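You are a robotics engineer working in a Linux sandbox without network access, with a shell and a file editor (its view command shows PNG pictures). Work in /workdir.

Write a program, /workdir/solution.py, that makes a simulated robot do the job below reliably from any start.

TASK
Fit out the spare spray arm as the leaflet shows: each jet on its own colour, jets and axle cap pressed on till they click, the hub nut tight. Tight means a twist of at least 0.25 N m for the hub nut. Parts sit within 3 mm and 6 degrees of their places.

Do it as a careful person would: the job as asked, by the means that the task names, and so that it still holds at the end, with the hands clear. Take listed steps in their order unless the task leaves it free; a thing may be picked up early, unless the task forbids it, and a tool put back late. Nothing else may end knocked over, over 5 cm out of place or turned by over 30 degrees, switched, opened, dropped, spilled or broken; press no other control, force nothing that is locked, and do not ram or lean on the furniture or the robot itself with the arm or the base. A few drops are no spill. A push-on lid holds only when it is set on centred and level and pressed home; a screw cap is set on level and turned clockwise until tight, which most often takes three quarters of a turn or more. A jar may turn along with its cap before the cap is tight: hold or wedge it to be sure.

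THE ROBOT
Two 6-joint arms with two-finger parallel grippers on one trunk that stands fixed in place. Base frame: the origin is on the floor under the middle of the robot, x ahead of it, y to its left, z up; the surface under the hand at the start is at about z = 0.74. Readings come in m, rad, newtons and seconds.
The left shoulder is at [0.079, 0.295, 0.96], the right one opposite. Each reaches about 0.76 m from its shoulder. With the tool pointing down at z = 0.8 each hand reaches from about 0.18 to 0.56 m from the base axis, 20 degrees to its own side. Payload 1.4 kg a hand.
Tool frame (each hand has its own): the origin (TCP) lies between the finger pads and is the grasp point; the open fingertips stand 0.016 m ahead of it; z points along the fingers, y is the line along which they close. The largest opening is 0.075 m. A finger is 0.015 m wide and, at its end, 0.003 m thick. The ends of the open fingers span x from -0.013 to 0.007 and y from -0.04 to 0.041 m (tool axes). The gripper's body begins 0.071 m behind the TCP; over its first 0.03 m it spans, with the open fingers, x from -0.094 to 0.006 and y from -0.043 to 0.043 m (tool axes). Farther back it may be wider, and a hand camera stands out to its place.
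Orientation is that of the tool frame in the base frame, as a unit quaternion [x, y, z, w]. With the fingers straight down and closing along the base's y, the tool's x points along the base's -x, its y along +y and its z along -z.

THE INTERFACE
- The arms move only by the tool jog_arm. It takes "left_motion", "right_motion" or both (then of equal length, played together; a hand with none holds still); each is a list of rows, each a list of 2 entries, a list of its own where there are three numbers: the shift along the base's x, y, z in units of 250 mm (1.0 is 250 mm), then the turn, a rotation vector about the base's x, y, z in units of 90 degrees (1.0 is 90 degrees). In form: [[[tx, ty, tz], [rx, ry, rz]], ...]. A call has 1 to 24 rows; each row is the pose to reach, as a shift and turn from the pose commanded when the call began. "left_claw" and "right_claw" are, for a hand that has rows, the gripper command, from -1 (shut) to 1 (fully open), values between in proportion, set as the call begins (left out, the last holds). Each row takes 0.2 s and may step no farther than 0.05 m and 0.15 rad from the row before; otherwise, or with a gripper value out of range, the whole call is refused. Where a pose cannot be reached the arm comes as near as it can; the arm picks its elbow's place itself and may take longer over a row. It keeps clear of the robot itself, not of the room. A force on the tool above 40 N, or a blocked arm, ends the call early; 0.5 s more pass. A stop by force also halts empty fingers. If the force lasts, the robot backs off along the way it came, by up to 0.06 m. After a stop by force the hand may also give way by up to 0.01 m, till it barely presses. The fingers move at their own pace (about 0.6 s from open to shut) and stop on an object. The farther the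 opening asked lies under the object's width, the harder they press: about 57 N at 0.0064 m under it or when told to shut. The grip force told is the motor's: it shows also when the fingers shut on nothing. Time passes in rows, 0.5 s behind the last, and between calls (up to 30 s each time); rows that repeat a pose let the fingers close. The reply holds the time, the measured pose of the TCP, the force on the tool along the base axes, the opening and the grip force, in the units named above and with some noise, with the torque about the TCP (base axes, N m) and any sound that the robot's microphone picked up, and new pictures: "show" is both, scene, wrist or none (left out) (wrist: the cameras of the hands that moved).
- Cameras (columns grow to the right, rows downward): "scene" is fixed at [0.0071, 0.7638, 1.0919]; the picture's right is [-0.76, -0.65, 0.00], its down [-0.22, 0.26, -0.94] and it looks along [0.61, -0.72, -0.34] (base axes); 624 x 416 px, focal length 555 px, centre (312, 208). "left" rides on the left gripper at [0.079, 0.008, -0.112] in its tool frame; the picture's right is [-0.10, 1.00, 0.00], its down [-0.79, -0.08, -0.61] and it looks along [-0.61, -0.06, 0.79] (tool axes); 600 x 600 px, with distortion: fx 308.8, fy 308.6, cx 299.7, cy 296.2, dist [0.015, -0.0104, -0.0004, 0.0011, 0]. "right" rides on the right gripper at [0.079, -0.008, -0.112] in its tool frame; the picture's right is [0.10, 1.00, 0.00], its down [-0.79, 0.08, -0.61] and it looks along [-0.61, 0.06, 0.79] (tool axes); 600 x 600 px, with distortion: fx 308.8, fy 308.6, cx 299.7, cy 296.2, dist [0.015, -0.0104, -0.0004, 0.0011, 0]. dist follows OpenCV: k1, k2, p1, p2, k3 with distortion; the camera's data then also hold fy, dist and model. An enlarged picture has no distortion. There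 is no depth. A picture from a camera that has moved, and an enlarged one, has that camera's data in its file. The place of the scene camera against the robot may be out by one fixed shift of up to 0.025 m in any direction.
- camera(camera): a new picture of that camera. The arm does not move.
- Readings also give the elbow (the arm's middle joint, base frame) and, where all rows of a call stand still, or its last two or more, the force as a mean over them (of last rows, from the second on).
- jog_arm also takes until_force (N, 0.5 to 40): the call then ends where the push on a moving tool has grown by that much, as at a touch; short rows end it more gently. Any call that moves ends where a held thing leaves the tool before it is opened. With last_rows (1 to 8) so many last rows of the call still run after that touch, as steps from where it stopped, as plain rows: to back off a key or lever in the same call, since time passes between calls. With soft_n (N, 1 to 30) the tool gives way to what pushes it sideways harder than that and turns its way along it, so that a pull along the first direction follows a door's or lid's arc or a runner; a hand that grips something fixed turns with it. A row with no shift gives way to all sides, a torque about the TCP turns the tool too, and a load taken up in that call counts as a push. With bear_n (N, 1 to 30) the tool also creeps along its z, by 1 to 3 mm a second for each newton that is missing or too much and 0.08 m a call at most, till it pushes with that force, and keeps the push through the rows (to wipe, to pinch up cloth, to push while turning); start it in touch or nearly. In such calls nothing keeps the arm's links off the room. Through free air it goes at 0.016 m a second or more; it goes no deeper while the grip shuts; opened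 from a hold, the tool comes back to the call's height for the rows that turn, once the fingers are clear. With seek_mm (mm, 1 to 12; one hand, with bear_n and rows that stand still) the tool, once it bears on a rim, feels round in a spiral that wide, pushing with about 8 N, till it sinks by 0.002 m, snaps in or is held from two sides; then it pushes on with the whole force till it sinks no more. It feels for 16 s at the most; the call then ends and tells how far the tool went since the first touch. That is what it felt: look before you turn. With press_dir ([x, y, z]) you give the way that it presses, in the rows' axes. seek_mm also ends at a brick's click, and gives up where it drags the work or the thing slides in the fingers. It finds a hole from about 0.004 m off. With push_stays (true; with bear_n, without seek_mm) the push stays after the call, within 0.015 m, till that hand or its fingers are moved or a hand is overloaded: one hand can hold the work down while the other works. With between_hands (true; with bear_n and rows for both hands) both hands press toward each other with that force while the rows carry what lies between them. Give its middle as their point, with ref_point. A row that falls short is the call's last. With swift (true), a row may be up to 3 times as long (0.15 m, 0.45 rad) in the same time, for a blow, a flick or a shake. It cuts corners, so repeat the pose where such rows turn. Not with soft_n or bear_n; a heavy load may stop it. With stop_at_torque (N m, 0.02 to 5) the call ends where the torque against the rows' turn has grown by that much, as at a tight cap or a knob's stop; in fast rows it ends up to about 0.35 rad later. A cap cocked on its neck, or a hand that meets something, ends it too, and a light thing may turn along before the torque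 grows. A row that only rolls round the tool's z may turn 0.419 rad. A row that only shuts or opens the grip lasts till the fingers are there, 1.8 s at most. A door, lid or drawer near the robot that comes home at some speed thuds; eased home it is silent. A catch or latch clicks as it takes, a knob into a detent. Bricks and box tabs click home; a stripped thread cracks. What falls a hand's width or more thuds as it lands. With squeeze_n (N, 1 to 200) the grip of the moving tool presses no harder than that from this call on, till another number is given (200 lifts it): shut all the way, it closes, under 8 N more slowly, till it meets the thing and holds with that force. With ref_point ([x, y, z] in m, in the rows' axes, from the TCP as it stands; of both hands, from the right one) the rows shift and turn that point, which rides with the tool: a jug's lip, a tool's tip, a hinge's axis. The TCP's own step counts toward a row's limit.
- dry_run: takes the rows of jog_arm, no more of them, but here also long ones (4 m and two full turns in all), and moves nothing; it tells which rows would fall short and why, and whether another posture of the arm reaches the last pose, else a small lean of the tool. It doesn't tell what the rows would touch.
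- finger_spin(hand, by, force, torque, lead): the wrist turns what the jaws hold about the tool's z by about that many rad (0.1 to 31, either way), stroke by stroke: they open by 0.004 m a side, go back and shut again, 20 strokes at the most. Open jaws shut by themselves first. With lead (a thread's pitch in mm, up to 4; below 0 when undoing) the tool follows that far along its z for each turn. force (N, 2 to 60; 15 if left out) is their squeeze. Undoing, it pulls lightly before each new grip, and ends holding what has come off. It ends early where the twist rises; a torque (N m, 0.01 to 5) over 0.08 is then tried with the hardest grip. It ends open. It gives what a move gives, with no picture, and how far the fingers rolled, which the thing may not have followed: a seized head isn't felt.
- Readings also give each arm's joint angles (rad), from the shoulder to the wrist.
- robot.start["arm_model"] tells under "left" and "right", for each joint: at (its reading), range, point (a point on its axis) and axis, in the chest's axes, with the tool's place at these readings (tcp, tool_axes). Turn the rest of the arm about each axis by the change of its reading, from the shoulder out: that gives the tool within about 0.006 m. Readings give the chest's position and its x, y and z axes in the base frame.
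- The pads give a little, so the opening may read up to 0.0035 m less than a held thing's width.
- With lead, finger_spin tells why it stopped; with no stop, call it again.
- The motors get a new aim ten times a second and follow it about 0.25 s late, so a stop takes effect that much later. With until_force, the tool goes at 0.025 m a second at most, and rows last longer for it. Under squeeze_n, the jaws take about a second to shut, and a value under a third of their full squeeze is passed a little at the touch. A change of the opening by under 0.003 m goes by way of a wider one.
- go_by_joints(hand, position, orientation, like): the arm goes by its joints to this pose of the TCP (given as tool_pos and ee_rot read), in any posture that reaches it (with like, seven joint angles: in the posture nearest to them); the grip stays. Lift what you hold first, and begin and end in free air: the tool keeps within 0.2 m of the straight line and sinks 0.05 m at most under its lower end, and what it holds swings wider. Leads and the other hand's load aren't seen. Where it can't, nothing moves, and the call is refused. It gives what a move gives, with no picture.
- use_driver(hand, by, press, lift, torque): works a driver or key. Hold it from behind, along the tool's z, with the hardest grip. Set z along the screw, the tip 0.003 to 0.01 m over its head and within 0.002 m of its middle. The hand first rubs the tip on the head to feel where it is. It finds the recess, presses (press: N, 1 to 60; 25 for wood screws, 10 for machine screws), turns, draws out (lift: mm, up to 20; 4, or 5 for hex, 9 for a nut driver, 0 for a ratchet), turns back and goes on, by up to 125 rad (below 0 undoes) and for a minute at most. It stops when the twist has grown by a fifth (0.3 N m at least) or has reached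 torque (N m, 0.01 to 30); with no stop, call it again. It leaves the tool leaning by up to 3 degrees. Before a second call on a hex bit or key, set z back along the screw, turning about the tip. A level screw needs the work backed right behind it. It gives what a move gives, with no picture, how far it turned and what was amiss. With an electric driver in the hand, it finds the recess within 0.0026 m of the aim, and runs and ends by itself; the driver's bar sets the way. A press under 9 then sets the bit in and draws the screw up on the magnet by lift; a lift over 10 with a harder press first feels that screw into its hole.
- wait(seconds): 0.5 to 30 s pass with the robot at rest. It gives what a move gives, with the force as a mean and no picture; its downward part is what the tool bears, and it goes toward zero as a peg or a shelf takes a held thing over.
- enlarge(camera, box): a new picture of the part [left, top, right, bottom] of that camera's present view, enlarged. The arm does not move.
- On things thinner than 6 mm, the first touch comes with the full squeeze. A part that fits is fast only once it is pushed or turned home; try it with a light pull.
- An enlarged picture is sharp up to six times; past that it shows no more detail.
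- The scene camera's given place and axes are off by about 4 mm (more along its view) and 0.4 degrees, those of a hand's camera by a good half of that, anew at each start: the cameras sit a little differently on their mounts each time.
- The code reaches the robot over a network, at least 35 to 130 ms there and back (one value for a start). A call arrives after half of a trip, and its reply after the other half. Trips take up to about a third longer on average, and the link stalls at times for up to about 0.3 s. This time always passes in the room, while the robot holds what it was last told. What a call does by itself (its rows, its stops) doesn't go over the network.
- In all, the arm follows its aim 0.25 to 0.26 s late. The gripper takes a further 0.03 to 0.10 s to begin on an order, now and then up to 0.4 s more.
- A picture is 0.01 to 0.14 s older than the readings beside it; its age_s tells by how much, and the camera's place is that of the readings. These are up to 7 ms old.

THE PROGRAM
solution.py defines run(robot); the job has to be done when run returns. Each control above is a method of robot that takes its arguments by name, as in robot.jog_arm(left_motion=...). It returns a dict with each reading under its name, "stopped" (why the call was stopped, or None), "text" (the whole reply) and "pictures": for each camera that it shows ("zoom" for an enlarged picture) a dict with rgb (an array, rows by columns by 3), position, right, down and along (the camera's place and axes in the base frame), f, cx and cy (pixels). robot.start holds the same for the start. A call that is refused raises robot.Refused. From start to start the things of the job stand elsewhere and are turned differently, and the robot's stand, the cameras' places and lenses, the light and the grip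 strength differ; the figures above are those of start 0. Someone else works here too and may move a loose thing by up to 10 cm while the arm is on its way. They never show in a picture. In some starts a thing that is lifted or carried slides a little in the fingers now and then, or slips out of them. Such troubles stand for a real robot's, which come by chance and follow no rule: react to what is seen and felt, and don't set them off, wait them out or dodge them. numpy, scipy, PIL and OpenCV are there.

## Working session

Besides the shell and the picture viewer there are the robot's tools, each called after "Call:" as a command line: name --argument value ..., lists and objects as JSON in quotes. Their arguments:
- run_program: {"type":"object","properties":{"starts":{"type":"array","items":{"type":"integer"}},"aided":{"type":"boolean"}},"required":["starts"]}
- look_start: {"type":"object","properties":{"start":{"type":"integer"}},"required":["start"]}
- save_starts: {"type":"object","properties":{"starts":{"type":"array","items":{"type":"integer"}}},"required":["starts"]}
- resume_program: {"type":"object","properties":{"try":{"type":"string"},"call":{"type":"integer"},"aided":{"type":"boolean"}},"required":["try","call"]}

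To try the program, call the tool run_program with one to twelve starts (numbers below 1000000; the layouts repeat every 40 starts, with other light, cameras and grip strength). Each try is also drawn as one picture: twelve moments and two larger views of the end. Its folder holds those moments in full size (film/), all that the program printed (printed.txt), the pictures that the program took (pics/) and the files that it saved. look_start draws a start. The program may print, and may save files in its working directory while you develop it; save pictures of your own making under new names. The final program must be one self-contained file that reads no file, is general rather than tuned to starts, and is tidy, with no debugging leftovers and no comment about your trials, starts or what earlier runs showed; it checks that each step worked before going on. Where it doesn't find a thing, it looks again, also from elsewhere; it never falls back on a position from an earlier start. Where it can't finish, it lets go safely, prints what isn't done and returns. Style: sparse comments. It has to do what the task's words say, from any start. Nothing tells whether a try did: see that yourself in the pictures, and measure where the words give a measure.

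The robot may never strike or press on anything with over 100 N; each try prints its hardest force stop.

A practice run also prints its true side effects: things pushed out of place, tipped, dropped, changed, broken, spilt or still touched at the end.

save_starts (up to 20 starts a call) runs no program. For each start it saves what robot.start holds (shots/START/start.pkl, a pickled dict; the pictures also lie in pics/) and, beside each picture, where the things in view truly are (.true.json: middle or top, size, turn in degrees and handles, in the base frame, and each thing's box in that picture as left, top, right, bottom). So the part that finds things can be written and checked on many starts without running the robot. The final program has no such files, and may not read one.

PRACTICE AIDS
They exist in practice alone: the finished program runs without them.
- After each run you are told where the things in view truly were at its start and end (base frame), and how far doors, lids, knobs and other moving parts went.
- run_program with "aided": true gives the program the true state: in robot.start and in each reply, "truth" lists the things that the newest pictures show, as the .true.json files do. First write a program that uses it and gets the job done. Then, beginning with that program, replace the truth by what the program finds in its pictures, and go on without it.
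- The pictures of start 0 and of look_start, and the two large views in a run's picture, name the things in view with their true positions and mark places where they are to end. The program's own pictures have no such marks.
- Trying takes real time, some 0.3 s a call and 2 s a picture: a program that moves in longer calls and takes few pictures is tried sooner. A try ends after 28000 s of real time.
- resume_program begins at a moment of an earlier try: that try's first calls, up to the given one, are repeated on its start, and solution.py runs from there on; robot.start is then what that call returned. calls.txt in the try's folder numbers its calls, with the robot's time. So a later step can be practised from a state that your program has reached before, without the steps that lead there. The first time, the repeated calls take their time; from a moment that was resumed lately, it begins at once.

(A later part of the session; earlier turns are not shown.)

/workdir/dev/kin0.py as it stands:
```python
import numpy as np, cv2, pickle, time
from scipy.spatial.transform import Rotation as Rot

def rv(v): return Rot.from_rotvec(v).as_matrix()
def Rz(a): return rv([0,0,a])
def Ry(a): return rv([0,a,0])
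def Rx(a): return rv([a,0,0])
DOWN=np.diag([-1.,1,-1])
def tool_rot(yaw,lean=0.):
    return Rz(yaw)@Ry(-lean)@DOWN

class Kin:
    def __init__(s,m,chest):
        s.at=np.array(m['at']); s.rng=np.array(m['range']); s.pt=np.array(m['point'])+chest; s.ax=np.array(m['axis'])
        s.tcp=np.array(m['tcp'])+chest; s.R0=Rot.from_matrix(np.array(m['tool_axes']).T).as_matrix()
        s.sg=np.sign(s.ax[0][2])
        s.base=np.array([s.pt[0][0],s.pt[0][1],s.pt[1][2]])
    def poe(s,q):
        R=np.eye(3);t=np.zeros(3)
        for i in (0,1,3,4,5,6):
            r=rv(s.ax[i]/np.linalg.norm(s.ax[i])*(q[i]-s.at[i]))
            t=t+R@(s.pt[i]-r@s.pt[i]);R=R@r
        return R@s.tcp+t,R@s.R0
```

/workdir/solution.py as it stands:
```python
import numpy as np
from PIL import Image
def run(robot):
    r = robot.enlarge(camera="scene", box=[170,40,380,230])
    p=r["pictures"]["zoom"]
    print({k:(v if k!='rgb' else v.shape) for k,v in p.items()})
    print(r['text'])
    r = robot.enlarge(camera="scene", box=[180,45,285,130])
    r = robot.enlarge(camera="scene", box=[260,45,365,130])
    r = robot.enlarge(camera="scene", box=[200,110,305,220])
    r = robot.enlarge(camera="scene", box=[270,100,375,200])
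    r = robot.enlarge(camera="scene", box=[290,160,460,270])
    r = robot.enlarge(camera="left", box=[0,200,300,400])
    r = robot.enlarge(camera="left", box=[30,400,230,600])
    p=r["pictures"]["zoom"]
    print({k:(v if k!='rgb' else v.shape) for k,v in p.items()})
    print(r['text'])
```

```bash
cd /workdir; cat > dev/base0.py <<'E'
import numpy as np, cv2, pickle, time
from scipy.spatial.transform import Rotation as Rot
np.set_printoptions(precision=4,suppress=True,linewidth=200)
def rv(v): return Rot.from_rotvec(v).as_matrix()
def lg(R): return Rot.from_matrix(R).as_rotvec()
def Rz(a): return rv([0,0,a])
def Ry(a): return rv([0,a,0])
def Rx(a): return rv([a,0,0])
DOWN=np.diag([-1.,1,-1])
def tool_rot(yaw,lean=0.):
    return Rz(yaw)@Ry(-lean)@DOWN
L1,L2,L3,BEND=.264,.2522,.074,.2402
TOOL=np.array([.044,0,.1663])
RNG=np.array([[-2.58309, 3.01942], [-1.53589, 2.05949], [0.03491, 3.05433], [-1.53589, 1.53589], [0.03491, 3.10669], [-2.05949, 2.05949]])
def fk(q,side):
    a=-side*q[0]; p=q[1]+q[2]+q[3]; b=q[1]+q[2]-BEND
    r=.02+L1*np.sin(q[1])+L2*np.sin(b)+L3*np.sin(p); z=L1*np.cos(q[1])+L2*np.cos(b)+L3*np.cos(p)
    R=Rz(a)@Ry(p)@Rx(-side*(q[4]-np.pi/2))@Rz(-side*q[5])
    return np.array([.06+r*np.cos(a),.3*side+r*np.sin(a),.96+z])+R@TOOL,R
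def ik(P,R,side):
    w=P-R@TOOL-[.06,.3*side,.96]; a=np.arctan2(w[1],w[0])
    M=Rz(-a)@R
    p=np.arctan2(M[0,2],M[2,2])%(2*np.pi); e=-np.arcsin(M[1,2]); f=np.arctan2(M[1,0],M[1,1])
    r=np.hypot(w[0],w[1])-.02-L3*np.sin(p); z=w[2]-L3*np.cos(p)
    c=(r*r+z*z-L1*L1-L2*L2)/(2*L1*L2)
    if abs(c)>1: return None
    k=np.arccos(c); q1=np.arctan2(r,z)-np.arctan2(L2*np.sin(k),L1+L2*c)
    q=np.array([-side*a,q1,k+BEND,p-q1-k-BEND,np.pi/2-side*e,-side*f])
    return q
def ok(q,m=0): return q is not None and (q>RNG[:,0]+m).all() and (q<RNG[:,1]-m).all()
LOG=[]
class Hand:
    def __init__(s,robot,name):
        s.robot,s.name=robot,name; s.side=1 if name=='left' else -1
        s.read(robot.start); s.cp,s.cR=s.p.copy(),s.R.copy()
    def read(s,r):
        n=s.name; s.r=r
        s.p=np.array(r[n+'_tool_pos']); s.R=Rot.from_quat(r[n+'_ee_rot']).as_matrix(); s.q=np.delete(r[n+'_joint angles'],2)
        s.F=np.array(r[n+'_contact_force']); s.M=np.array(r[n+'_moment']); s.gap=r[n+'_finger_gap']; s.grip=r[n+'_grasp_force']
    def play(s,poses,claw=None,**kw):
        for i in range(0,len(poses),24):
            rows=[[((p-s.cp)/.25).tolist(),(lg(R@s.cR.T)/(np.pi/2)).tolist()] for p,R in poses[i:i+24]]
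            a={s.name+'_motion':rows}
            if claw is not None: a[s.name+'_claw']=claw
            r=s.robot.jog_arm(**a,**kw); s.read(r); s.cp,s.cR=poses[i:i+24][-1]
            if r['stopped']: print('STOP',r['stopped']); break
        return r
    def line(s,p,R=None,v=.03,w=.12,hold=0,**kw):
        p=np.array(p,float); R=s.cR if R is None else R; d=lg(R@s.cR.T)
        n=max(1,int(np.ceil(max(np.linalg.norm(p-s.cp)/v,np.linalg.norm(d)/w))))
        return s.play([(s.cp+(p-s.cp)*k/n,rv(d*k/n)@s.cR) for k in range(1,n+1)]+[(p,R)]*hold,**kw)
    def show(s,t=''):
        print(t,s.name,'t',s.r['clock'],'cmd',s.cp,'err',np.round((s.p-s.cp)*1e3,1),'rot',np.round(np.degrees(lg(s.R@s.cR.T)),2),'F',s.F,'M',s.M,'gap',s.gap,s.grip)
    def pic(s,tag,box=None):
        r=s.robot.camera(camera=s.name) if box is None else s.robot.enlarge(camera=s.name,box=[int(b) for b in box])
        p=r['pictures'][s.name if box is None else 'zoom']
        LOG.append(dict(tag=tag,hand=s.name,pic=p,p=s.p,R=s.R,q=s.q,gap=s.gap,truth=r.get('truth')))
        return p
def dump(): pickle.dump(LOG,open('log.pkl','wb'))
E
cat > /tmp/a.py <<'E'
import sys; sys.path.insert(0,'dev')
from kin0 import Kin
from base0 import *
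d=pickle.load(open(f'shots/1/start.pkl','rb'))
for h,sd in (('left',1),('right',-1)):
    k=Kin(d['arm_model'][h],np.array([0,0,.96]))
    for i in range(3):
        q=np.array([.3,.5,1.4,.8,1.57,0])+np.random.randn(6)*.4
        p,R=k.poe(np.insert(q,2,0)); p2,R2=fk(q,sd)
        print(p-p2,lg(R@R2.T),ik(p2,R2,sd)-q)
# reach table
for z in (.755,.80,.85):
  print('z',z)
  for yaw in (0,30,60,90,110,130):
    row=[]
    for lean in (-40,-30,-20,-10,0,10,20,30,40,50,60):
        rs=[r for r in np.arange(.1,.8,.005) if ok(ik(np.array([.06+r,.3,z]),tool_rot(np.radians(yaw),np.radians(lean)),1))]
        row.append('%.2f-%.3f'%(min(rs),max(rs)) if rs else '    --    ')
    print(yaw,*row)
E
python3 /tmp/a.py
```

```text
[-0.     -0.0001 -0.    ] [-0.      0.     -0.0001] [ 0. -0.  0. -0.  0.  0.]
[-0. -0.  0.] [-0.      0.     -0.0001] [ 0.  0. -0. -0.  0. -0.]
[ 0.0001 -0.0001  0.    ] [-0.0001  0.     -0.0001] [ 0. -0.  0. -0.  0.  0.]
[0.0001 0.0001 0.    ] [ 0.0001 -0.0001  0.0001] [-0.  0. -0. -0.  0.  0.]
[ 0.0001  0.0001 -0.0001] [ 0.     -0.0002  0.    ] [0. 0. 0. 0. 0. 0.]
[ 0.0001 -0.      0.    ] [-0.0001 -0.0001  0.    ] [0. 0. 0. 0. 0. 0.]
z 0.755
0 0.10-0.305 0.10-0.355 0.10-0.405 0.10-0.450 0.10-0.490 0.10-0.530 0.14-0.575 0.19-0.615 0.23-0.655 0.26-0.690 0.32-0.720
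30 0.10-0.325 0.10-0.375 0.10-0.420 0.10-0.460 0.10-0.495 0.10-0.530 0.14-0.570 0.17-0.605 0.21-0.640 0.23-0.670 0.25-0.695
60 0.10-0.395 0.10-0.430 0.10-0.460 0.10-0.485 0.10-0.510 0.10-0.530 0.12-0.555 0.12-0.570 0.10-0.590 0.13-0.605 0.17-0.620
90 0.10-0.495 0.10-0.510 0.10-0.520 0.10-0.525 0.10-0.530 0.10-0.530 0.10-0.530 0.10-0.525 0.18-0.520 0.29-0.505 0.46-0.485
110 0.10-0.570 0.10-0.570 0.10-0.565 0.10-0.555 0.11-0.545 0.10-0.535 0.13-0.515     --         --         --         --    
130 0.10-0.425 0.10-0.415 0.13-0.375 0.14-0.295 0.12-0.185     --         --         --         --         --         --    
z 0.8
0 0.10-0.290 0.10-0.340 0.10-0.395 0.10-0.440 0.10-0.485 0.10-0.525 0.10-0.570 0.16-0.610 0.21-0.650 0.26-0.690 0.30-0.720
30 0.10-0.310 0.10-0.360 0.10-0.410 0.10-0.450 0.10-0.490 0.10-0.525 0.10-0.565 0.13-0.600 0.18-0.635 0.22-0.670 0.26-0.695
60 0.10-0.380 0.10-0.420 0.10-0.455 0.10-0.480 0.10-0.505 0.10-0.525 0.10-0.545 0.10-0.565 0.10-0.585 0.13-0.605 0.17-0.620
90 0.10-0.495 0.10-0.510 0.10-0.515 0.10-0.520 0.10-0.525 0.10-0.525 0.10-0.525 0.10-0.520 0.18-0.515 0.29-0.500 0.46-0.470
110 0.10-0.570 0.10-0.570 0.10-0.560 0.10-0.550 0.10-0.540 0.10-0.525 0.13-0.510     --         --         --         --    
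130 0.10-0.425 0.10-0.415 0.10-0.375 0.10-0.295 0.10-0.185     --         --         --         --         --         --    
z 0.85
0 0.10-0.260 0.10-0.310 0.10-0.370 0.10-0.425 0.10-0.470 0.10-0.515 0.10-0.560 0.10-0.600 0.12-0.645 0.21-0.685 0.28-0.720
30 0.10-0.280 0.10-0.335 0.10-0.385 0.10-0.435 0.10-0.480 0.10-0.515 0.10-0.550 0.10-0.590 0.10-0.625 0.10-0.660 0.13-0.695
60 0.10-0.355 0.10-0.400 0.10-0.435 0.10-0.465 0.10-0.495 0.10-0.515 0.10-0.535 0.10-0.555 0.10-0.575 0.13-0.595 0.17-0.615
90 0.10-0.490 0.10-0.500 0.10-0.505 0.10-0.510 0.10-0.515 0.10-0.515 0.10-0.515 0.10-0.510 0.18-0.500 0.29-0.480     --    
110 0.10-0.570 0.10-0.560 0.10-0.555 0.10-0.545 0.10-0.530 0.10-0.515 0.13-0.490     --         --         --         --    
130 0.10-0.425 0.10-0.415 0.10-0.375 0.10-0.295 0.10-0.185     --         --         --         --         --         --    
```

```bash
cd /workdir; cat > dev/e1.py <<'E'
def run(robot):
    t0=time.time()
    L=Hand(robot,'left'); Rr=Hand(robot,'right')
    D=np.radians
    r=Rr.line([.3,-.3,.96],tool_rot(0,0),hold=2); Rr.show(); print(r['text']); print(list(r.keys()))
    r=robot.dry_run(left_motion=[[[2,0,0],[0,0,0]]]); print(r)
    L.line([.52,.06,1.02],tool_rot(D(-15),D(62)),hold=2); L.show(); L.pic('leaf')
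    L.pic('leaf',[100,0,500,400])
    for y,yaw,lean,z in ((.17,0,0,.82),(.10,-30,10,.82),(.05,-20,20,.83),(-.02,-35,25,.84),(-.02,0,30,.87),(.08,0,20,.92),(.15,-60,10,.84)):
        L.line([.515,y,z],tool_rot(D(yaw),D(lean)),hold=2); L.show(); L.pic('arm')
    L.line([.45,.17,.85],tool_rot(0,0),hold=2); L.show()
    for ax in range(3):
        for k in [1]*6+[-1]*8:
            d=np.zeros(3); d[ax]=k*.001
            L.line(L.cp+d); L.show(f'step{ax}{k:+d}')
    for p in ([.454,.278,.80],[.445,.418,.80],[.316,.276,.80],[.373,.116,.80]):
        L.line(p,tool_rot(0,D(10)),hold=2); L.show(); L.pic('part'); L.pic('partz',[200,100,400,300])
    L.line([.33,.3,.95])
    for y,yaw,lean,z in ((-.21,0,0,.82),(-.17,20,10,.83),(-.1,20,10,.83),(-.02,35,25,.84)):
        Rr.line([.515,y,z],tool_rot(D(yaw),D(lean)),hold=2); Rr.show(); Rr.pic('arm')
    for p in ([.529,-.318,.82],[.473,-.385,.81]):
        Rr.line(p,tool_rot(0,D(10)),hold=2); Rr.show(); Rr.pic('part'); Rr.pic('partz',[200,100,400,300])
    dump(); print(time.time()-t0)
E
cat dev/base0.py dev/e1.py > solution.py
```

```text
(no output)
```

Call:
run_program --starts '[0]' --aided true

```text
start 0: the program ran to its end; ended at 83 s after 89 calls; force stops 0; side effects: none; picture: runs/004_start0/film.png
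truly, at the start (base frame, m): spare spray arm middle [0.515, -0.021, 0.766], turned -90.0 degrees; hub seal middle [0.454, 0.278, 0.755], turned -90.0 degrees; bearing bush middle [0.445, 0.418, 0.746], turned 110.0 degrees; thrust washer middle [0.529, -0.318, 0.754], turned -90.0 degrees; spray disc middle [0.473, -0.385, 0.751], turned 158.0 degrees; red spray jet middle [0.349, 0.441, 0.748], turned -112.0 degrees; blue spray jet middle [0.373, 0.116, 0.748], turned -106.0 degrees; yellow spray jet middle [0.555, -0.371, 0.752], turned -134.0 degrees; blue spray jet middle [0.689, 0.201, 0.748], turned 95.0 degrees; yellow spray jet middle [0.611, 0.461, 0.748], turned -176.0 degrees; blue spray jet middle [0.559, -0.452, 0.748], turned 83.0 degrees; red spray jet middle [0.597, 0.416, 0.748], turned 123.0 degrees; hub nut middle [0.316, 0.276, 0.748], turned -131.0 degrees; axle cap middle [0.717, -0.402, 0.748], turned 147.0 degrees; grey narrow tray middle [0.489, 0.314, 0.747], turned -90.0 degrees; green glass cloth middle [0.476, 0.531, 0.764], its own corners [[0.521, 0.575, 0.743], [0.487, 0.47, 0.741], [0.533, 0.487, 0.773], [0.449, 0.642, 0.741]], 20% lying open
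truly, at the end (base frame, m): spare spray arm middle [0.515, -0.021, 0.766], turned -90.0 degrees; hub seal middle [0.454, 0.278, 0.755], turned -90.0 degrees; bearing bush middle [0.445, 0.418, 0.746], turned 110.0 degrees; thrust washer middle [0.529, -0.318, 0.754], turned -90.0 degrees; spray disc middle [0.473, -0.385, 0.751], turned 158.0 degrees; red spray jet middle [0.349, 0.441, 0.748], turned -112.0 degrees; blue spray jet middle [0.373, 0.116, 0.748], turned -106.0 degrees; yellow spray jet middle [0.555, -0.371, 0.752], turned -134.0 degrees; blue spray jet middle [0.689, 0.201, 0.748], turned 95.0 degrees; yellow spray jet middle [0.611, 0.461, 0.748], turned -176.0 degrees; red spray jet middle [0.597, 0.416, 0.748], turned 123.0 degrees; hub nut middle [0.316, 0.276, 0.748], turned -131.0 degrees; axle cap middle [0.717, -0.402, 0.748], turned 147.0 degrees; beige narrow tray middle [0.489, -0.356, 0.747], turned -90.0 degrees; red tea towel middle [0.509, -0.549, 0.76], its own corners [[0.392, -0.554, 0.741], [0.483, -0.588, 0.741], [0.637, -0.497, 0.741], [0.544, -0.579, 0.774]], 17% lying open; grey narrow tray middle [0.489, 0.314, 0.747], turned -90.0 degrees
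err [ 0.   0.6 -0.6] rot [-0.11  0.11 -0.23] F [ 0.4  0.4 -1.1] M [-0.01 -0.03 -0.04] gap 0.0749 0.1
step2-1 left t 52.9 cmd [0.448 0.168 0.854] err [0.1 0.7 0.2] rot [-0.11  0.11 -0.23] F [ 2.8 -0.7  0.3] M [-0.05  0.02  0.02] gap 0.0749 0.1
step2-1 left t 53.6 cmd [0.448 0.168 0.853] err [0.  0.9 0.5] rot [-0.11  0.11 -0.23] F [ 1.3 -1.5  0.2] M [-0.01  0.03 -0.04] gap 0.0749 0.1
step2-1 left t 54.4 cmd [0.448 0.168 0.852] err [-0.2  0.8  1.1] rot [-0.11  0.11 -0.23] F [ 5.  -1.4  0.8] M [ 0.    0.07 -0.05] gap 0.0749 0.0
step2-1 left t 55.2 cmd [0.448 0.168 0.851] err [-0.9  0.5  1. ] rot [-0.11  0.23 -0.34] F [1.2 0.1 1.4] M [0.01 0.04 0.  ] gap 0.0749 0.1
step2-1 left t 56.0 cmd [0.448 0.168 0.85 ] err [-0.6  0.3  1. ] rot [-0.11  0.11 -0.34] F [0.7 0.6 2.2] M [ 0.01  0.06 -0.02] gap 0.0749 0.0
step2-1 left t 56.8 cmd [0.448 0.168 0.849] err [-0.4  0.1  1.6] rot [-0.11  0.11 -0.34] F [-0.6  1.3  2.3] M [-0.01  0.04 -0.03] gap 0.0749 0.1
step2-1 left t 57.6 cmd [0.448 0.168 0.848] err [-0.6  0.2  1.1] rot [-0.11  0.11 -0.34] F [0.5 1.  1.4] M [ 0.02  0.06 -0.03] gap 0.0749 0.0
 left t 59.6 cmd [0.454 0.278 0.8  ] err [-0.5  0.5 -1.5] rot [0.09 0.24 0.24] F [ 0.4 -0.1 -1.5] M [0.   0.   0.05] gap 0.0749 0.1
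 left t 61.8 cmd [0.445 0.418 0.8  ] err [1.1 2.  0.2] rot [0.45 0.02 0.15] F [-4.1 -0.8  1. ] M [ 0.04 -0.01 -0.01] gap 0.0749 0.0
 left t 64.4 cmd [0.316 0.276 0.8  ] err [-1.4  0.5  0.8] rot [-0.08  0.6  -0.35] F [ 3.9 -1.  -1.8] M [-0.01  0.06 -0.07] gap 0.0749 0.0
 left t 66.8 cmd [0.373 0.116 0.8  ] err [-0.5  0.   0.2] rot [-0.2   0.13 -0.36] F [-3.2  1.4  0.7] M [-0.05  0.05 -0.04] gap 0.0749 0.1
 right t 72.4 cmd [ 0.515 -0.21   0.82 ] err [-0.3 -1.9  1.1] rot [ 0.11 -0.23  0.34] F [-8.4 -1.5 -0.3] M [-0.02 -0.08  0.03] gap 0.0749 0.0
 right t 74.3 cmd [ 0.515 -0.17   0.83 ] err [-0.6 -0.5 -2. ] rot [-0.19  0.42 -0.25] F [ 6.   2.4 -0.5] M [-0.04  0.01 -0.04] gap 0.0749 0.1
 right t 75.9 cmd [ 0.515 -0.1    0.83 ] err [0.  0.6 1.1] rot [0.39 0.16 0.38] F [1.4 0.8 1. ] M [ 0.06 -0.01  0.03] gap 0.0749 0.0
 right t 77.8 cmd [ 0.515 -0.02   0.84 ] err [-2.1 -1.  -1.2] rot [-0.43  0.43 -0.38] F [ 7.4  4.7 -0.9] M [-0.04  0.03 -0.03] gap 0.0749 0.0
 right t 80.9 cmd [ 0.529 -0.318  0.82 ] err [-0.4  1.5  2. ] rot [ 0.23 -0.33  0.02] F [-8.8  0.8 -0.2] M [ 0.06 -0.08  0.  ] gap 0.0749 0.0
 right t 82.7 cmd [ 0.473 -0.385  0.81 ] err [-1.1  1.3 -1.1] rot [-0.2   0.48 -0.36] F [ 4.4 -1.  -1.6] M [-0.04  0.06 -0.04] gap 0.0749 0.1
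107.19828724861145
```

```bash
ls /workdir/runs/*
```

```text
/workdir/runs/003_start0:
calls.txt
film
film.png
pics
printed.txt
solution.py

/workdir/runs/004_start0:
calls.txt
film
film.png
log.pkl
pics
printed.txt
solution.py
```

```bash
cd /workdir; head -75 runs/004_start0/printed.txt | cut -c1-420 | sed 's/ gap 0.0749.*//; s/ left t [0-9.]* cmd//'; ls runs/004_start0/pics/*.png | xargs -n1 basename | tr '\n' ' '
```

```text
 right t 2.8 cmd [ 0.3  -0.3   0.96] err [-2.3 -0.8  0.5] rot [-0.23  0.23 -0.23] F [-3.4 -1.1 -1.3] M [-0.05  0.01 -0.05]
clock: 2.8
left_tool_pos: [0.3289, 0.2189, 0.9611]
left_ee_rot: [0.003, 1.0, -0.001, 0.002]
left_contact_force: [-0.2, 0.3, 0.1]
left_mean force: [0.02, 0.0, 0.06]
left_moment: [0.02, 0.0, 0.02]
left_finger_gap: 0.0749
left_grasp_force: 0.1
left_joint angles: [0.253, 0.194, 0.0, 1.688, 1.257, 1.571, 0.25]
left_elbow: [0.1289, 0.2819, 1.219]
right_tool_pos: [0.2977, -0.3008, 0.9605]
right_ee_rot: [0.002, 1.0, -0.002, -0.002]
right_contact_force: [-3.4, -1.1, -1.3]
right_mean force: [-4.02, -0.21, -1.45]
right_moment: [-0.05, 0.01, -0.05]
right_finger_gap: 0.0749
right_grasp_force: 0.1
right_joint angles: [-0.002, 0.044, 0.0, 1.859, 1.243, 1.574, 0.003]
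right_elbow: [0.0911, -0.3, 1.2239]
right joints allow a turn about the tool's z of: [2.094, -2.094]
chest position: [-0.0, 0.0001, 0.9601]
chest axes: [[1.0, 0.0, 0.0], [0.0, 1.0, 0.0], [0.0, 0.0, 1.0]]
['stopped', 'text', 'clock', 'left_tool_pos', 'left_ee_rot', 'left_contact_force', 'left_mean force', 'left_moment', 'left_finger_gap', 'left_grasp_force', 'left_joint angles', 'left_elbow', 'right_tool_pos', 'right_ee_rot', 'right_contact_force', 'right_mean force', 'right_moment', 'right_finger_gap', 'right_grasp_force', 'right_joint angles', 'right_elbow', "right joints allow a turn about the tool's z of", 'chest 
{'stopped': None, 'text': 'left hand would fall short: row 1 (row 1: joint 4 at its end (1 is at the shoulder); short by 0.365 m and 0.0 rad; no clear posture reaches the last pose from here)', 'left hand would fall short': 'row 1 (row 1: joint 4 at its end (1 is at the shoulder); short by 0.365 m and 0.0 rad; no clear posture reaches the last pose from here)', 'truth': [{'name': 'spare spray arm', 'centre': [0.515, 
 [0.52 0.06 1.02] err [-0.9 -0.1  0.4] rot [-0.06  0.5   0.04] F [-3.5  3.2 -0.9] M [-0.03  0.03  0.  ]
 [0.515 0.17  0.82 ] err [0.4 0.  2.1] rot [ 0.11 -0.46  0.  ] F [-10.7   3.1  -1.5] M [ 0.04 -0.05  0.01]
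 [0.515 0.1   0.82 ] err [-0.2  0.9 -1. ] rot [0.35 0.29 0.35] F [ 7.8 -4.2 -0.6] M [0.02 0.03 0.04]
 [0.515 0.05  0.83 ] err [-1.3  0.2 -0.8] rot [ 0.17  0.32 -0.56] F [ 4.4 -1.5 -2.9] M [-0.06  0.   -0.08]
 [ 0.515 -0.02   0.84 ] err [0.5 0.6 1.9] rot [ 0.02 -0.2   0.2 ] F [-6.7  4.8  0.2] M [-0.06 -0.03  0.04]
 [ 0.515 -0.02   0.87 ] err [ 0.8 -1.   1.8] rot [-0.35  0.09 -0.45] F [-7.   5.6 -1.2] M [-0.05 -0.03 -0.09]
 [0.515 0.08  0.92 ] err [-1.6  0.5 -2.3] rot [0.19 0.08 0.27] F [-0.3  0.6 -2.4] M [ 0.01 -0.05  0.02]
 [0.515 0.15  0.84 ] err [1.  1.1 0.8] rot [ 0.08 -0.63  0.33] F [-1.2 -0.6  0.8] M [ 0.02 -0.03  0.  ]
 [0.45 0.17 0.85] err [-0.5  0.2 -0.5] rot [-0.11  0.23 -0.34] F [ 7.1 -1.4 -1.2] M [ 0.   -0.02 -0.06]
step0+1 [0.451 0.17  0.85 ] err [-0.3  0.2 -0.3] rot [-0.11  0.11 -0.34] F [-2.7  0.3 -0.3] M [ 0.01 -0.03 -0.03]
step0+1 [0.452 0.17  0.85 ] err [-0.7  0.   0.3] rot [-0.11  0.   -0.34] F [-5.6  0.7 -0.3] M [ 0.   -0.02  0.  ]
step0+1 [0.453 0.17  0.85 ] err [-0.2 -0.4  0.9] rot [-0.23 -0.23 -0.23] F [-6.2  1.2  0.2] M [-0.01 -0.04  0.02]
step0+1 [0.454 0.17  0.85 ] err [ 0.1 -0.6  0.7] rot [-0.23 -0.23 -0.23] F [-6.6  0.8 -0.2] M [ 0.01 -0.06  0.  ]
step0+1 [0.455 0.17  0.85 ] err [ 0.4 -0.7  0.7] rot [-0.23 -0.23 -0.23] F [-6.5  2.4 -0.6] M [-0.04 -0.06  0.01]
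step0+1 [0.456 0.17  0.85 ] err [ 0.7 -0.7  0.2] rot [-0.23 -0.23 -0.11] F [-7.4  2.5 -1.1] M [ 0.01 -0.04  0.02]
step0-1 [0.455 0.17  0.85 ] err [ 1.2 -1.1 -0.2] rot [-0.23 -0.23 -0.23] F [1.8 0.2 0.8] M [0.   0.01 0.  ]
step0-1 [0.454 0.17  0.85 ] err [-0.2 -0.1 -1.4] rot [ 0.    0.23 -0.23] F [ 7.  -2.2 -1.2] M [0.02 0.01 0.02]
step0-1 [0.453 0.17  0.85 ] err [-1.   0.3 -1.8] rot [ 0.    0.34 -0.23] F [ 6.  -2.4  0.2] M [ 0.04  0.03 -0.01]
step0-1 [0.452 0.17  0.85 ] err [-1.1  0.3 -0.6] rot [ 0.    0.34 -0.23] F [ 6.  -2.8 -0.9] M [-0.02  0.01 -0.05]
step0-1 [0.451 0.17  0.85 ] err [-1.   0.8 -1.8] rot [ 0.    0.34 -0.23] F [ 3.4 -0.8 -1.5] M [-0.02  0.05  0.01]
step0-1 [0.45 0.17 0.85] err [-0.9  0.8 -0.7] rot [ 0.    0.34 -0.23] F [ 6.5 -2.3 -0.2] M [-0.02  0.    0.  ]
step0-1 [0.449 0.17  0.85 ] err [-0.9  0.9 -0.7] rot [ 0.    0.34 -0.23] F [ 6.7 -1.4  0.3] M [-0.01  0.07  0.01]
step0-1 [0.448 0.17  0.85 ] err [-0.5  0.9 -0.8] rot [ 0.    0.34 -0.23] F [10.1 -1.7 -0.9] M [-0.01  0.04 -0.04]
step1+1 [0.448 0.171 0.85 ] err [-0.9  0.8 -1.4] rot [ 0.    0.34 -0.23] F [ 6.5 -2.   0.2] M [0.01 0.02 0.02]
step1+1 [0.448 0.172 0.85 ] err [-1.2  0.2 -1.8] rot [ 0.    0.34 -0.11] F [ 0.7 -0.2 -0.5] M [-0.02 -0.02 -0.01]
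step1+1 [0.448 0.173 0.85 ] err [-0.8 -0.1 -1.5] rot [0.   0.34 0.  ] F [ 5.3 -2.6  0.3] M [ 0.    0.03 -0.01]
step1+1 [0.448 0.174 0.85 ] err [-0.7 -0.8 -0.9] rot [0.   0.23 0.  ] F [ 7.1 -2.2 -0.7] M [0.01 0.01 0.  ]
step1+1 [0.448 0.175 0.85 ] err [-0.7 -1.7 -1. ] rot [0.   0.23 0.  ] F [ 5.6 -2.2 -1.3] M [-0.03  0.04  0.03]
step1+1 [0.448 0.176 0.85 ] err [-1.  -0.3 -0.9] rot [0.   0.46 0.11] F [ 6.9 -2.5 -1.1] M [-0.03  0.01  0.03]
step1-1 [0.448 0.175 0.85 ] err [-1.4 -0.  -1.3] rot [0.   0.46 0.  ] F [ 5.9 -1.6 -0.7] M [0.01 0.05 0.  ]
step1-1 [0.448 0.174 0.85 ] err [-1.4  1.  -1.4] rot [0.   0.46 0.  ] F [ 0.   0.2 -2.5] M [-0.04  0.04 -0.01]
step1-1 [0.448 0.173 0.85 ] err [-1.   0.3 -1. ] rot [ 0.    0.34 -0.11] F [-2.4  1.3 -0.6] M [-0.01  0.01  0.  ]
step1-1 [0.448 0.172 0.85 ] err [0.2 0.4 0. ] rot [-0.11  0.11 -0.23] F [-3.1  1.7 -0.8] M [-0.02 -0.02 -0.03]
step1-1 [0.448 0.171 0.85 ] err [-0.1  0.1 -0.3] rot [-0.11  0.11 -0.34] F [-4.1  1.3 -0.7] M [-0.03  0.01 -0.03]
step1-1 [0.448 0.17  0.85 ] err [0.7 0.8 0.6] rot [-0.11 -0.11 -0.34] F [-6.7  2.2  0.6] M [-0.02 -0.02 -0.01]
step1-1 [0.448 0.169 0.85 ] err [0.1 0.8 0.6] rot [-0.11 -0.11 -0.34] F [-4.   2.8 -1. ] M [ 0.02 -0.04 -0.05]
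step1-1 [0.448 0.168 0.85 ] err [0.2 0.4 0.3] rot [-0.23 -0.11 -0.34] F [ 4.7 -0.2 -0.3] M [ 0.01 -0.01 -0.04]
step2+1 [0.448 0.168 0.851] err [ 0.1  0.4 -0.8] rot [-0.11 -0.11 -0.34] F [ 1.9 -0.5  0.5] M [ 0.   -0.03 -0.02]
step2+1 [0.448 0.168 0.852] err [ 0.5  0.6 -1. ] rot [-0.11 -0.11 -0.34] F [-4.4  1.3 -0.4] M [-0.02 -0.01 -0.03]
step2+1 [0.448 0.168 0.853] err [-0.1  0.5 -1.1] rot [-0.11  0.   -0.23] F [-5.2  1.3 -0.8] M [-0.07 -0.04 -0.01]
step2+1 [0.448 0.168 0.854] err [-0.1  0.5 -1.1] rot [-0.11  0.   -0.23] F [-2.8  0.6 -0.9] M [ 0.02 -0.04  0.01]
step2+1 [0.448 0.168 0.855] err [ 0.3  0.7 -1. ] rot [-0.11  0.   -0.23] F [-2.4  1.6 -1.5] M [ 0.01 -0.02  0.  ]
step2+1 [0.448 0.168 0.856] err [-0.2  0.5 -1.3] rot [-0.11  0.11 -0.23] F [ 2.5 -0.5 -1.9] M [-0.03 -0.02 -0.02]
step2-1 [0.448 0.168 0.855] err [ 0.   0.6 -0.6] rot [-0.11  0.11 -0.23] F [ 0.4  0.4 -1.1] M [-0.01 -0.03 -0.04]
step2-1 [0.448 0.168 0.854] err [0.1 0.7 0.2] rot [-0.11  0.11 -0.23] F [ 2.8 -0.7  0.3] M [-0.05  0.02  0.02]
step2-1 [0.448 0.168 0.853] err [0.  0.9 0.5] rot [-0.11  0.11 -0.23] F [ 1.3 -1.5  0.2] M [-0.01  0.03 -0.04]
step2-1 [0.448 0.168 0.852] err [-0.2  0.8  1.1] rot [-0.11  0.11 -0.23] F [ 5.  -1.4  0.8] M [ 0.    0.07 -0.05]
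step2-1 [0.448 0.168 0.851] err [-0.9  0.5  1. ] rot [-0.11  0.23 -0.34] F [1.2 0.1 1.4] M [0.01 0.04 0.  ]
step2-1 [0.448 0.168 0.85 ] err [-0.6  0.3  1. ] rot [-0.11  0.11 -0.34] F [0.7 0.6 2.2] M [ 0.01  0.06 -0.02]
step2-1 [0.448 0.168 0.849] err [-0.4  0.1  1.6] rot [-0.11  0.11 -0.34] F [-0.6  1.3  2.3] M [-0.01  0.04 -0.03]
000_left.png 000_right.png 000_scene.png 005_left.png 006_zoom.png 008_left.png 011_left.png 013_left.png 015_left.png 018_left.png 020_left.png 022_left.png 074_left.png 075_zoom.png 077_left.png 078_zoom.png 081_left.png 082_zoom.png 084_left.png 085_zoom.png 089_right.png 091_right.png 093_right.png 096_right.png 098_right.png 099_zoom.png 101_right.png 102_zoom.png 
```

```bash
cd /workdir; cat > dev/sheet.py <<'E'
import sys,pickle,numpy as np,cv2
from PIL import Image
def sheet(ims,cols,out='/tmp/s.png',size=None,labels=None):
    ims=[np.ascontiguousarray(i) for i in ims]
    if size: ims=[cv2.resize(i,size if isinstance(size,tuple) else (size,size),interpolation=cv2.INTER_AREA) for i in ims]
    if labels:
        ims=[i.copy() for i in ims]
        for i,l in zip(ims,labels):
            cv2.putText(i,str(l),(3,13),0,.45,(0,0,0),3); cv2.putText(i,str(l),(3,13),0,.45,(255,255,0),1)
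    while len(ims)%cols: ims.append(ims[0]*0)
    Image.fromarray(np.vstack([np.hstack(ims[i:i+cols]) for i in range(0,len(ims),cols)])).save(out)
E
python3 -c "
import sys; sys.path.insert(0,'dev')
from sheet import *
L=pickle.load(open('runs/004_start0/log.pkl','rb'))
print([l['tag'] for l in L])
sheet([L[i]['pic']['rgb'][::-1,::-1] for i in (0,2,4,5)],2)"
```

```text
['leaf', 'leaf', 'arm', 'arm', 'arm', 'arm', 'arm', 'arm', 'arm', 'part', 'partz', 'part', 'partz', 'part', 'partz', 'part', 'partz', 'arm', 'arm', 'arm', 'arm', 'part', 'partz', 'part', 'partz']
```

View /tmp/s.png

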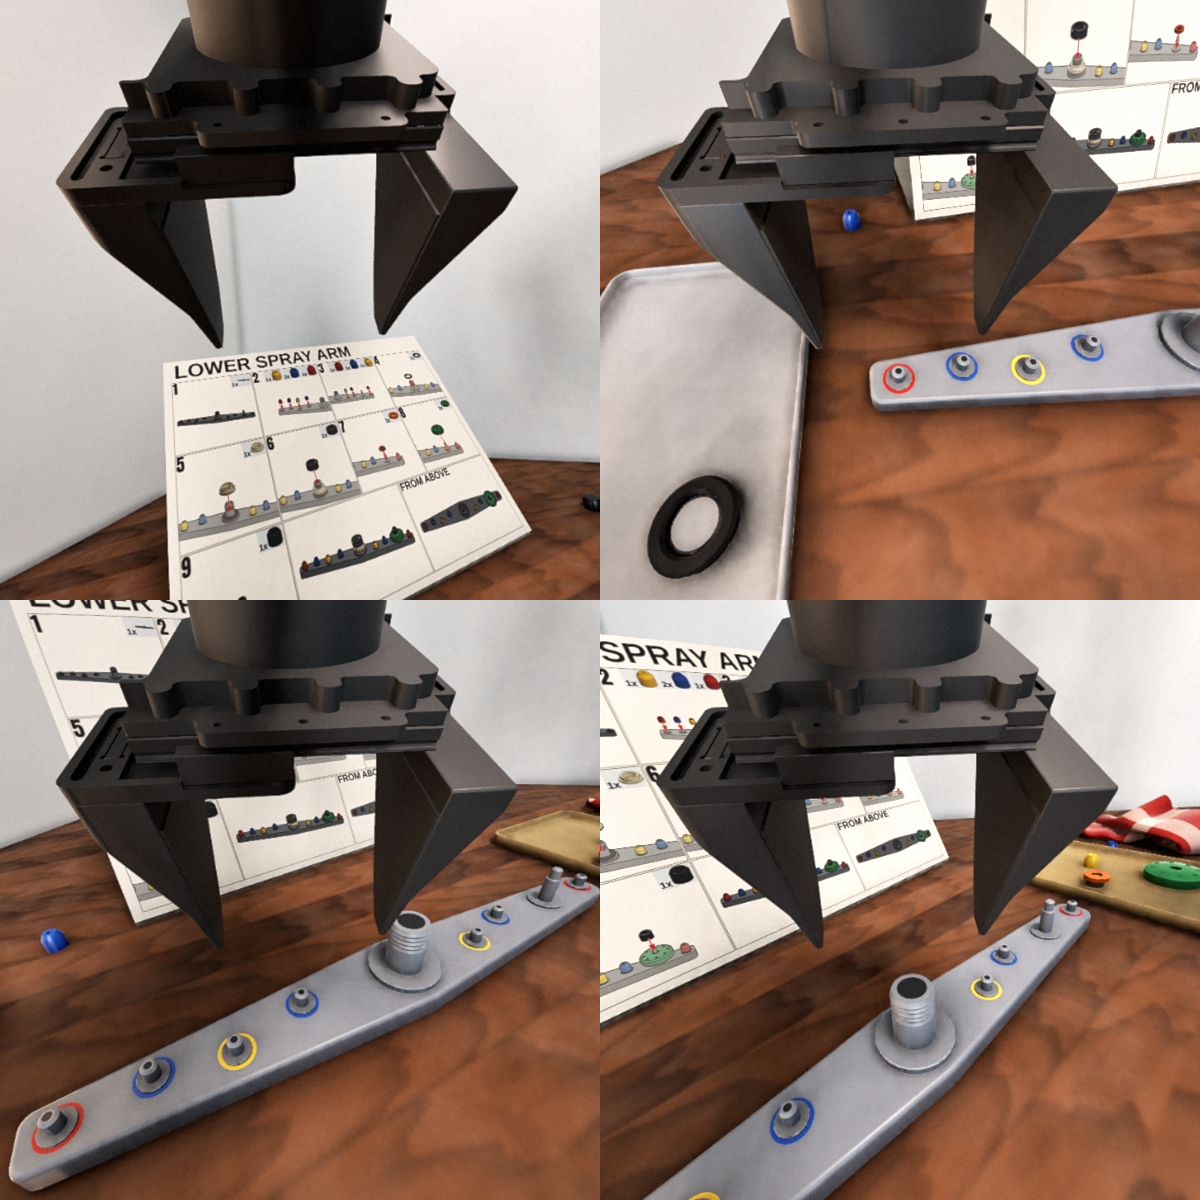

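```bash
cd /workdir; python3 -c "
import sys; sys.path.insert(0,'dev')
from sheet import *
L=pickle.load(open('runs/004_start0/log.pkl','rb'))
sheet([L[i]['pic']['rgb'][::-1,::-1] for i in (10,12,14,16,22,24)],3,size=450)"
```

```text
(no output)
```

View /tmp/s.png

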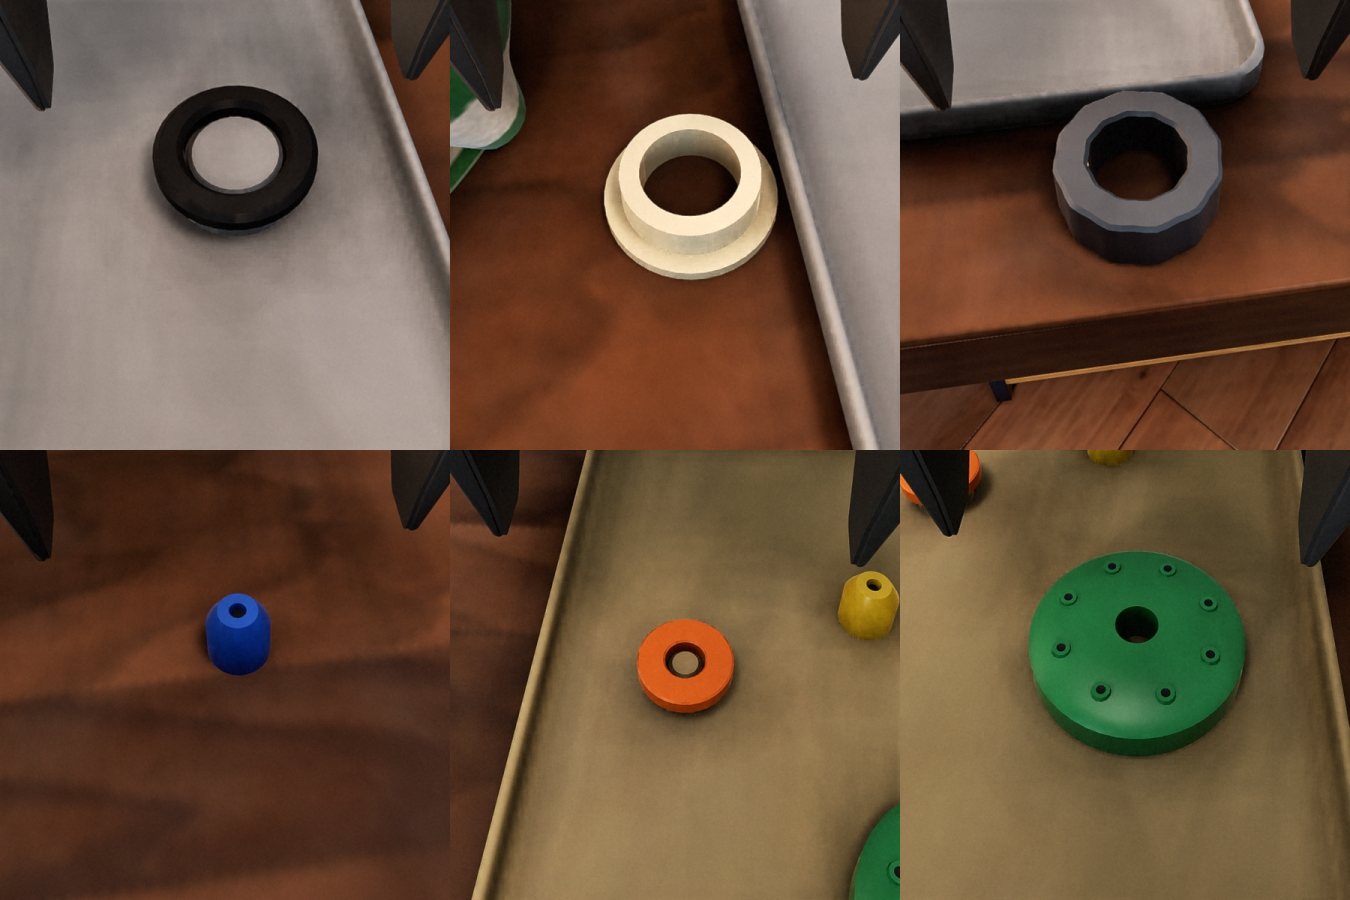

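```bash
cd /workdir; cat > dev/e2.py <<'E'
def proj(p,X):
    d=np.asarray(X)-p['position']; z=d@p['along']
    return np.array([p['cx']+p['f']*(d@p['right'])/z,p['cy']+p['f']*(d@p['down'])/z])
def run(robot):
    t0=time.time(); rng=np.random.default_rng(1)
    L=Hand(robot,'left'); Rr=Hand(robot,'right')
    D=np.radians
    T={t['name']:t for t in robot.start['truth']}
    c=np.array(T['spare spray arm']['centre'])
    Rr.line([.28,-.42,.96],tool_rot(0,0)); L.line([.28,.42,.96],tool_rot(0,0))
    for H in (L,Rr):
        n=0
        while n<22:
            p=c+[rng.uniform(-.12,.03),H.side*rng.uniform(-.08,.3),rng.uniform(.075,.2)]
            if n%2: p=c+[rng.uniform(-.0,.03),H.side*rng.uniform(-.03,.2),.075]
            az=np.arctan2(p[1]-.3*H.side,p[0]-.06)
            R=tool_rot(az+D(rng.uniform(-50,50)),D(rng.uniform(-10,35)))@Rx(D(rng.uniform(-8,8)))
            if not ok(ik(p,R,H.side),.08): continue
            n+=1
            H.line(p,R,hold=1); H.show(); H.pic('arm')
        H.line([.28,.42*H.side,.96],tool_rot(0,0))
    if abs(c[1]+.021)<.002:
        for H,y in ((L,.19),(L,.06),(L,0),(Rr,-.16)):
            for yaw,lean in ((-20,15),(-40,35),(-10,30)):
                X=c+[0,y,0]
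                H.line(X+[.0,0,.065 if y<.1 else .04],tool_rot(D(yaw*H.side),D(lean)),hold=1); p=H.pic('arm')
                u=proj(p,X); H.pic('armz',[u[0]-80,u[1]-80,u[0]+80,u[1]+80])
            if y==0:
                L.line([.60,-.02,1.06],tool_rot(D(-10),D(42)),hold=2); L.show(); L.pic('leaf'); L.pic('leafz',[100,0,400,300]); L.pic('leafz',[250,0,550,300])
                L.line([.28,.42,.96],tool_rot(0,0))
        Rr.line([.5,-.35,.9],tool_rot(0,D(30)))
        Rr.line([.70,-.40,.82],tool_rot(D(-8),D(42)),hold=2); Rr.pic('cap'); Rr.pic('capz',[200,100,400,300])
        Rr.line([.5,-.35,.86],tool_rot(0,D(10)))
        for cl in (0,-.6,-1):
            Rr.line(Rr.cp,hold=3,claw=cl); Rr.show(); Rr.pic('fing')
    dump(); print(time.time()-t0)
E
cat dev/base0.py dev/e2.py > solution.py
```

```text
(no output)
```

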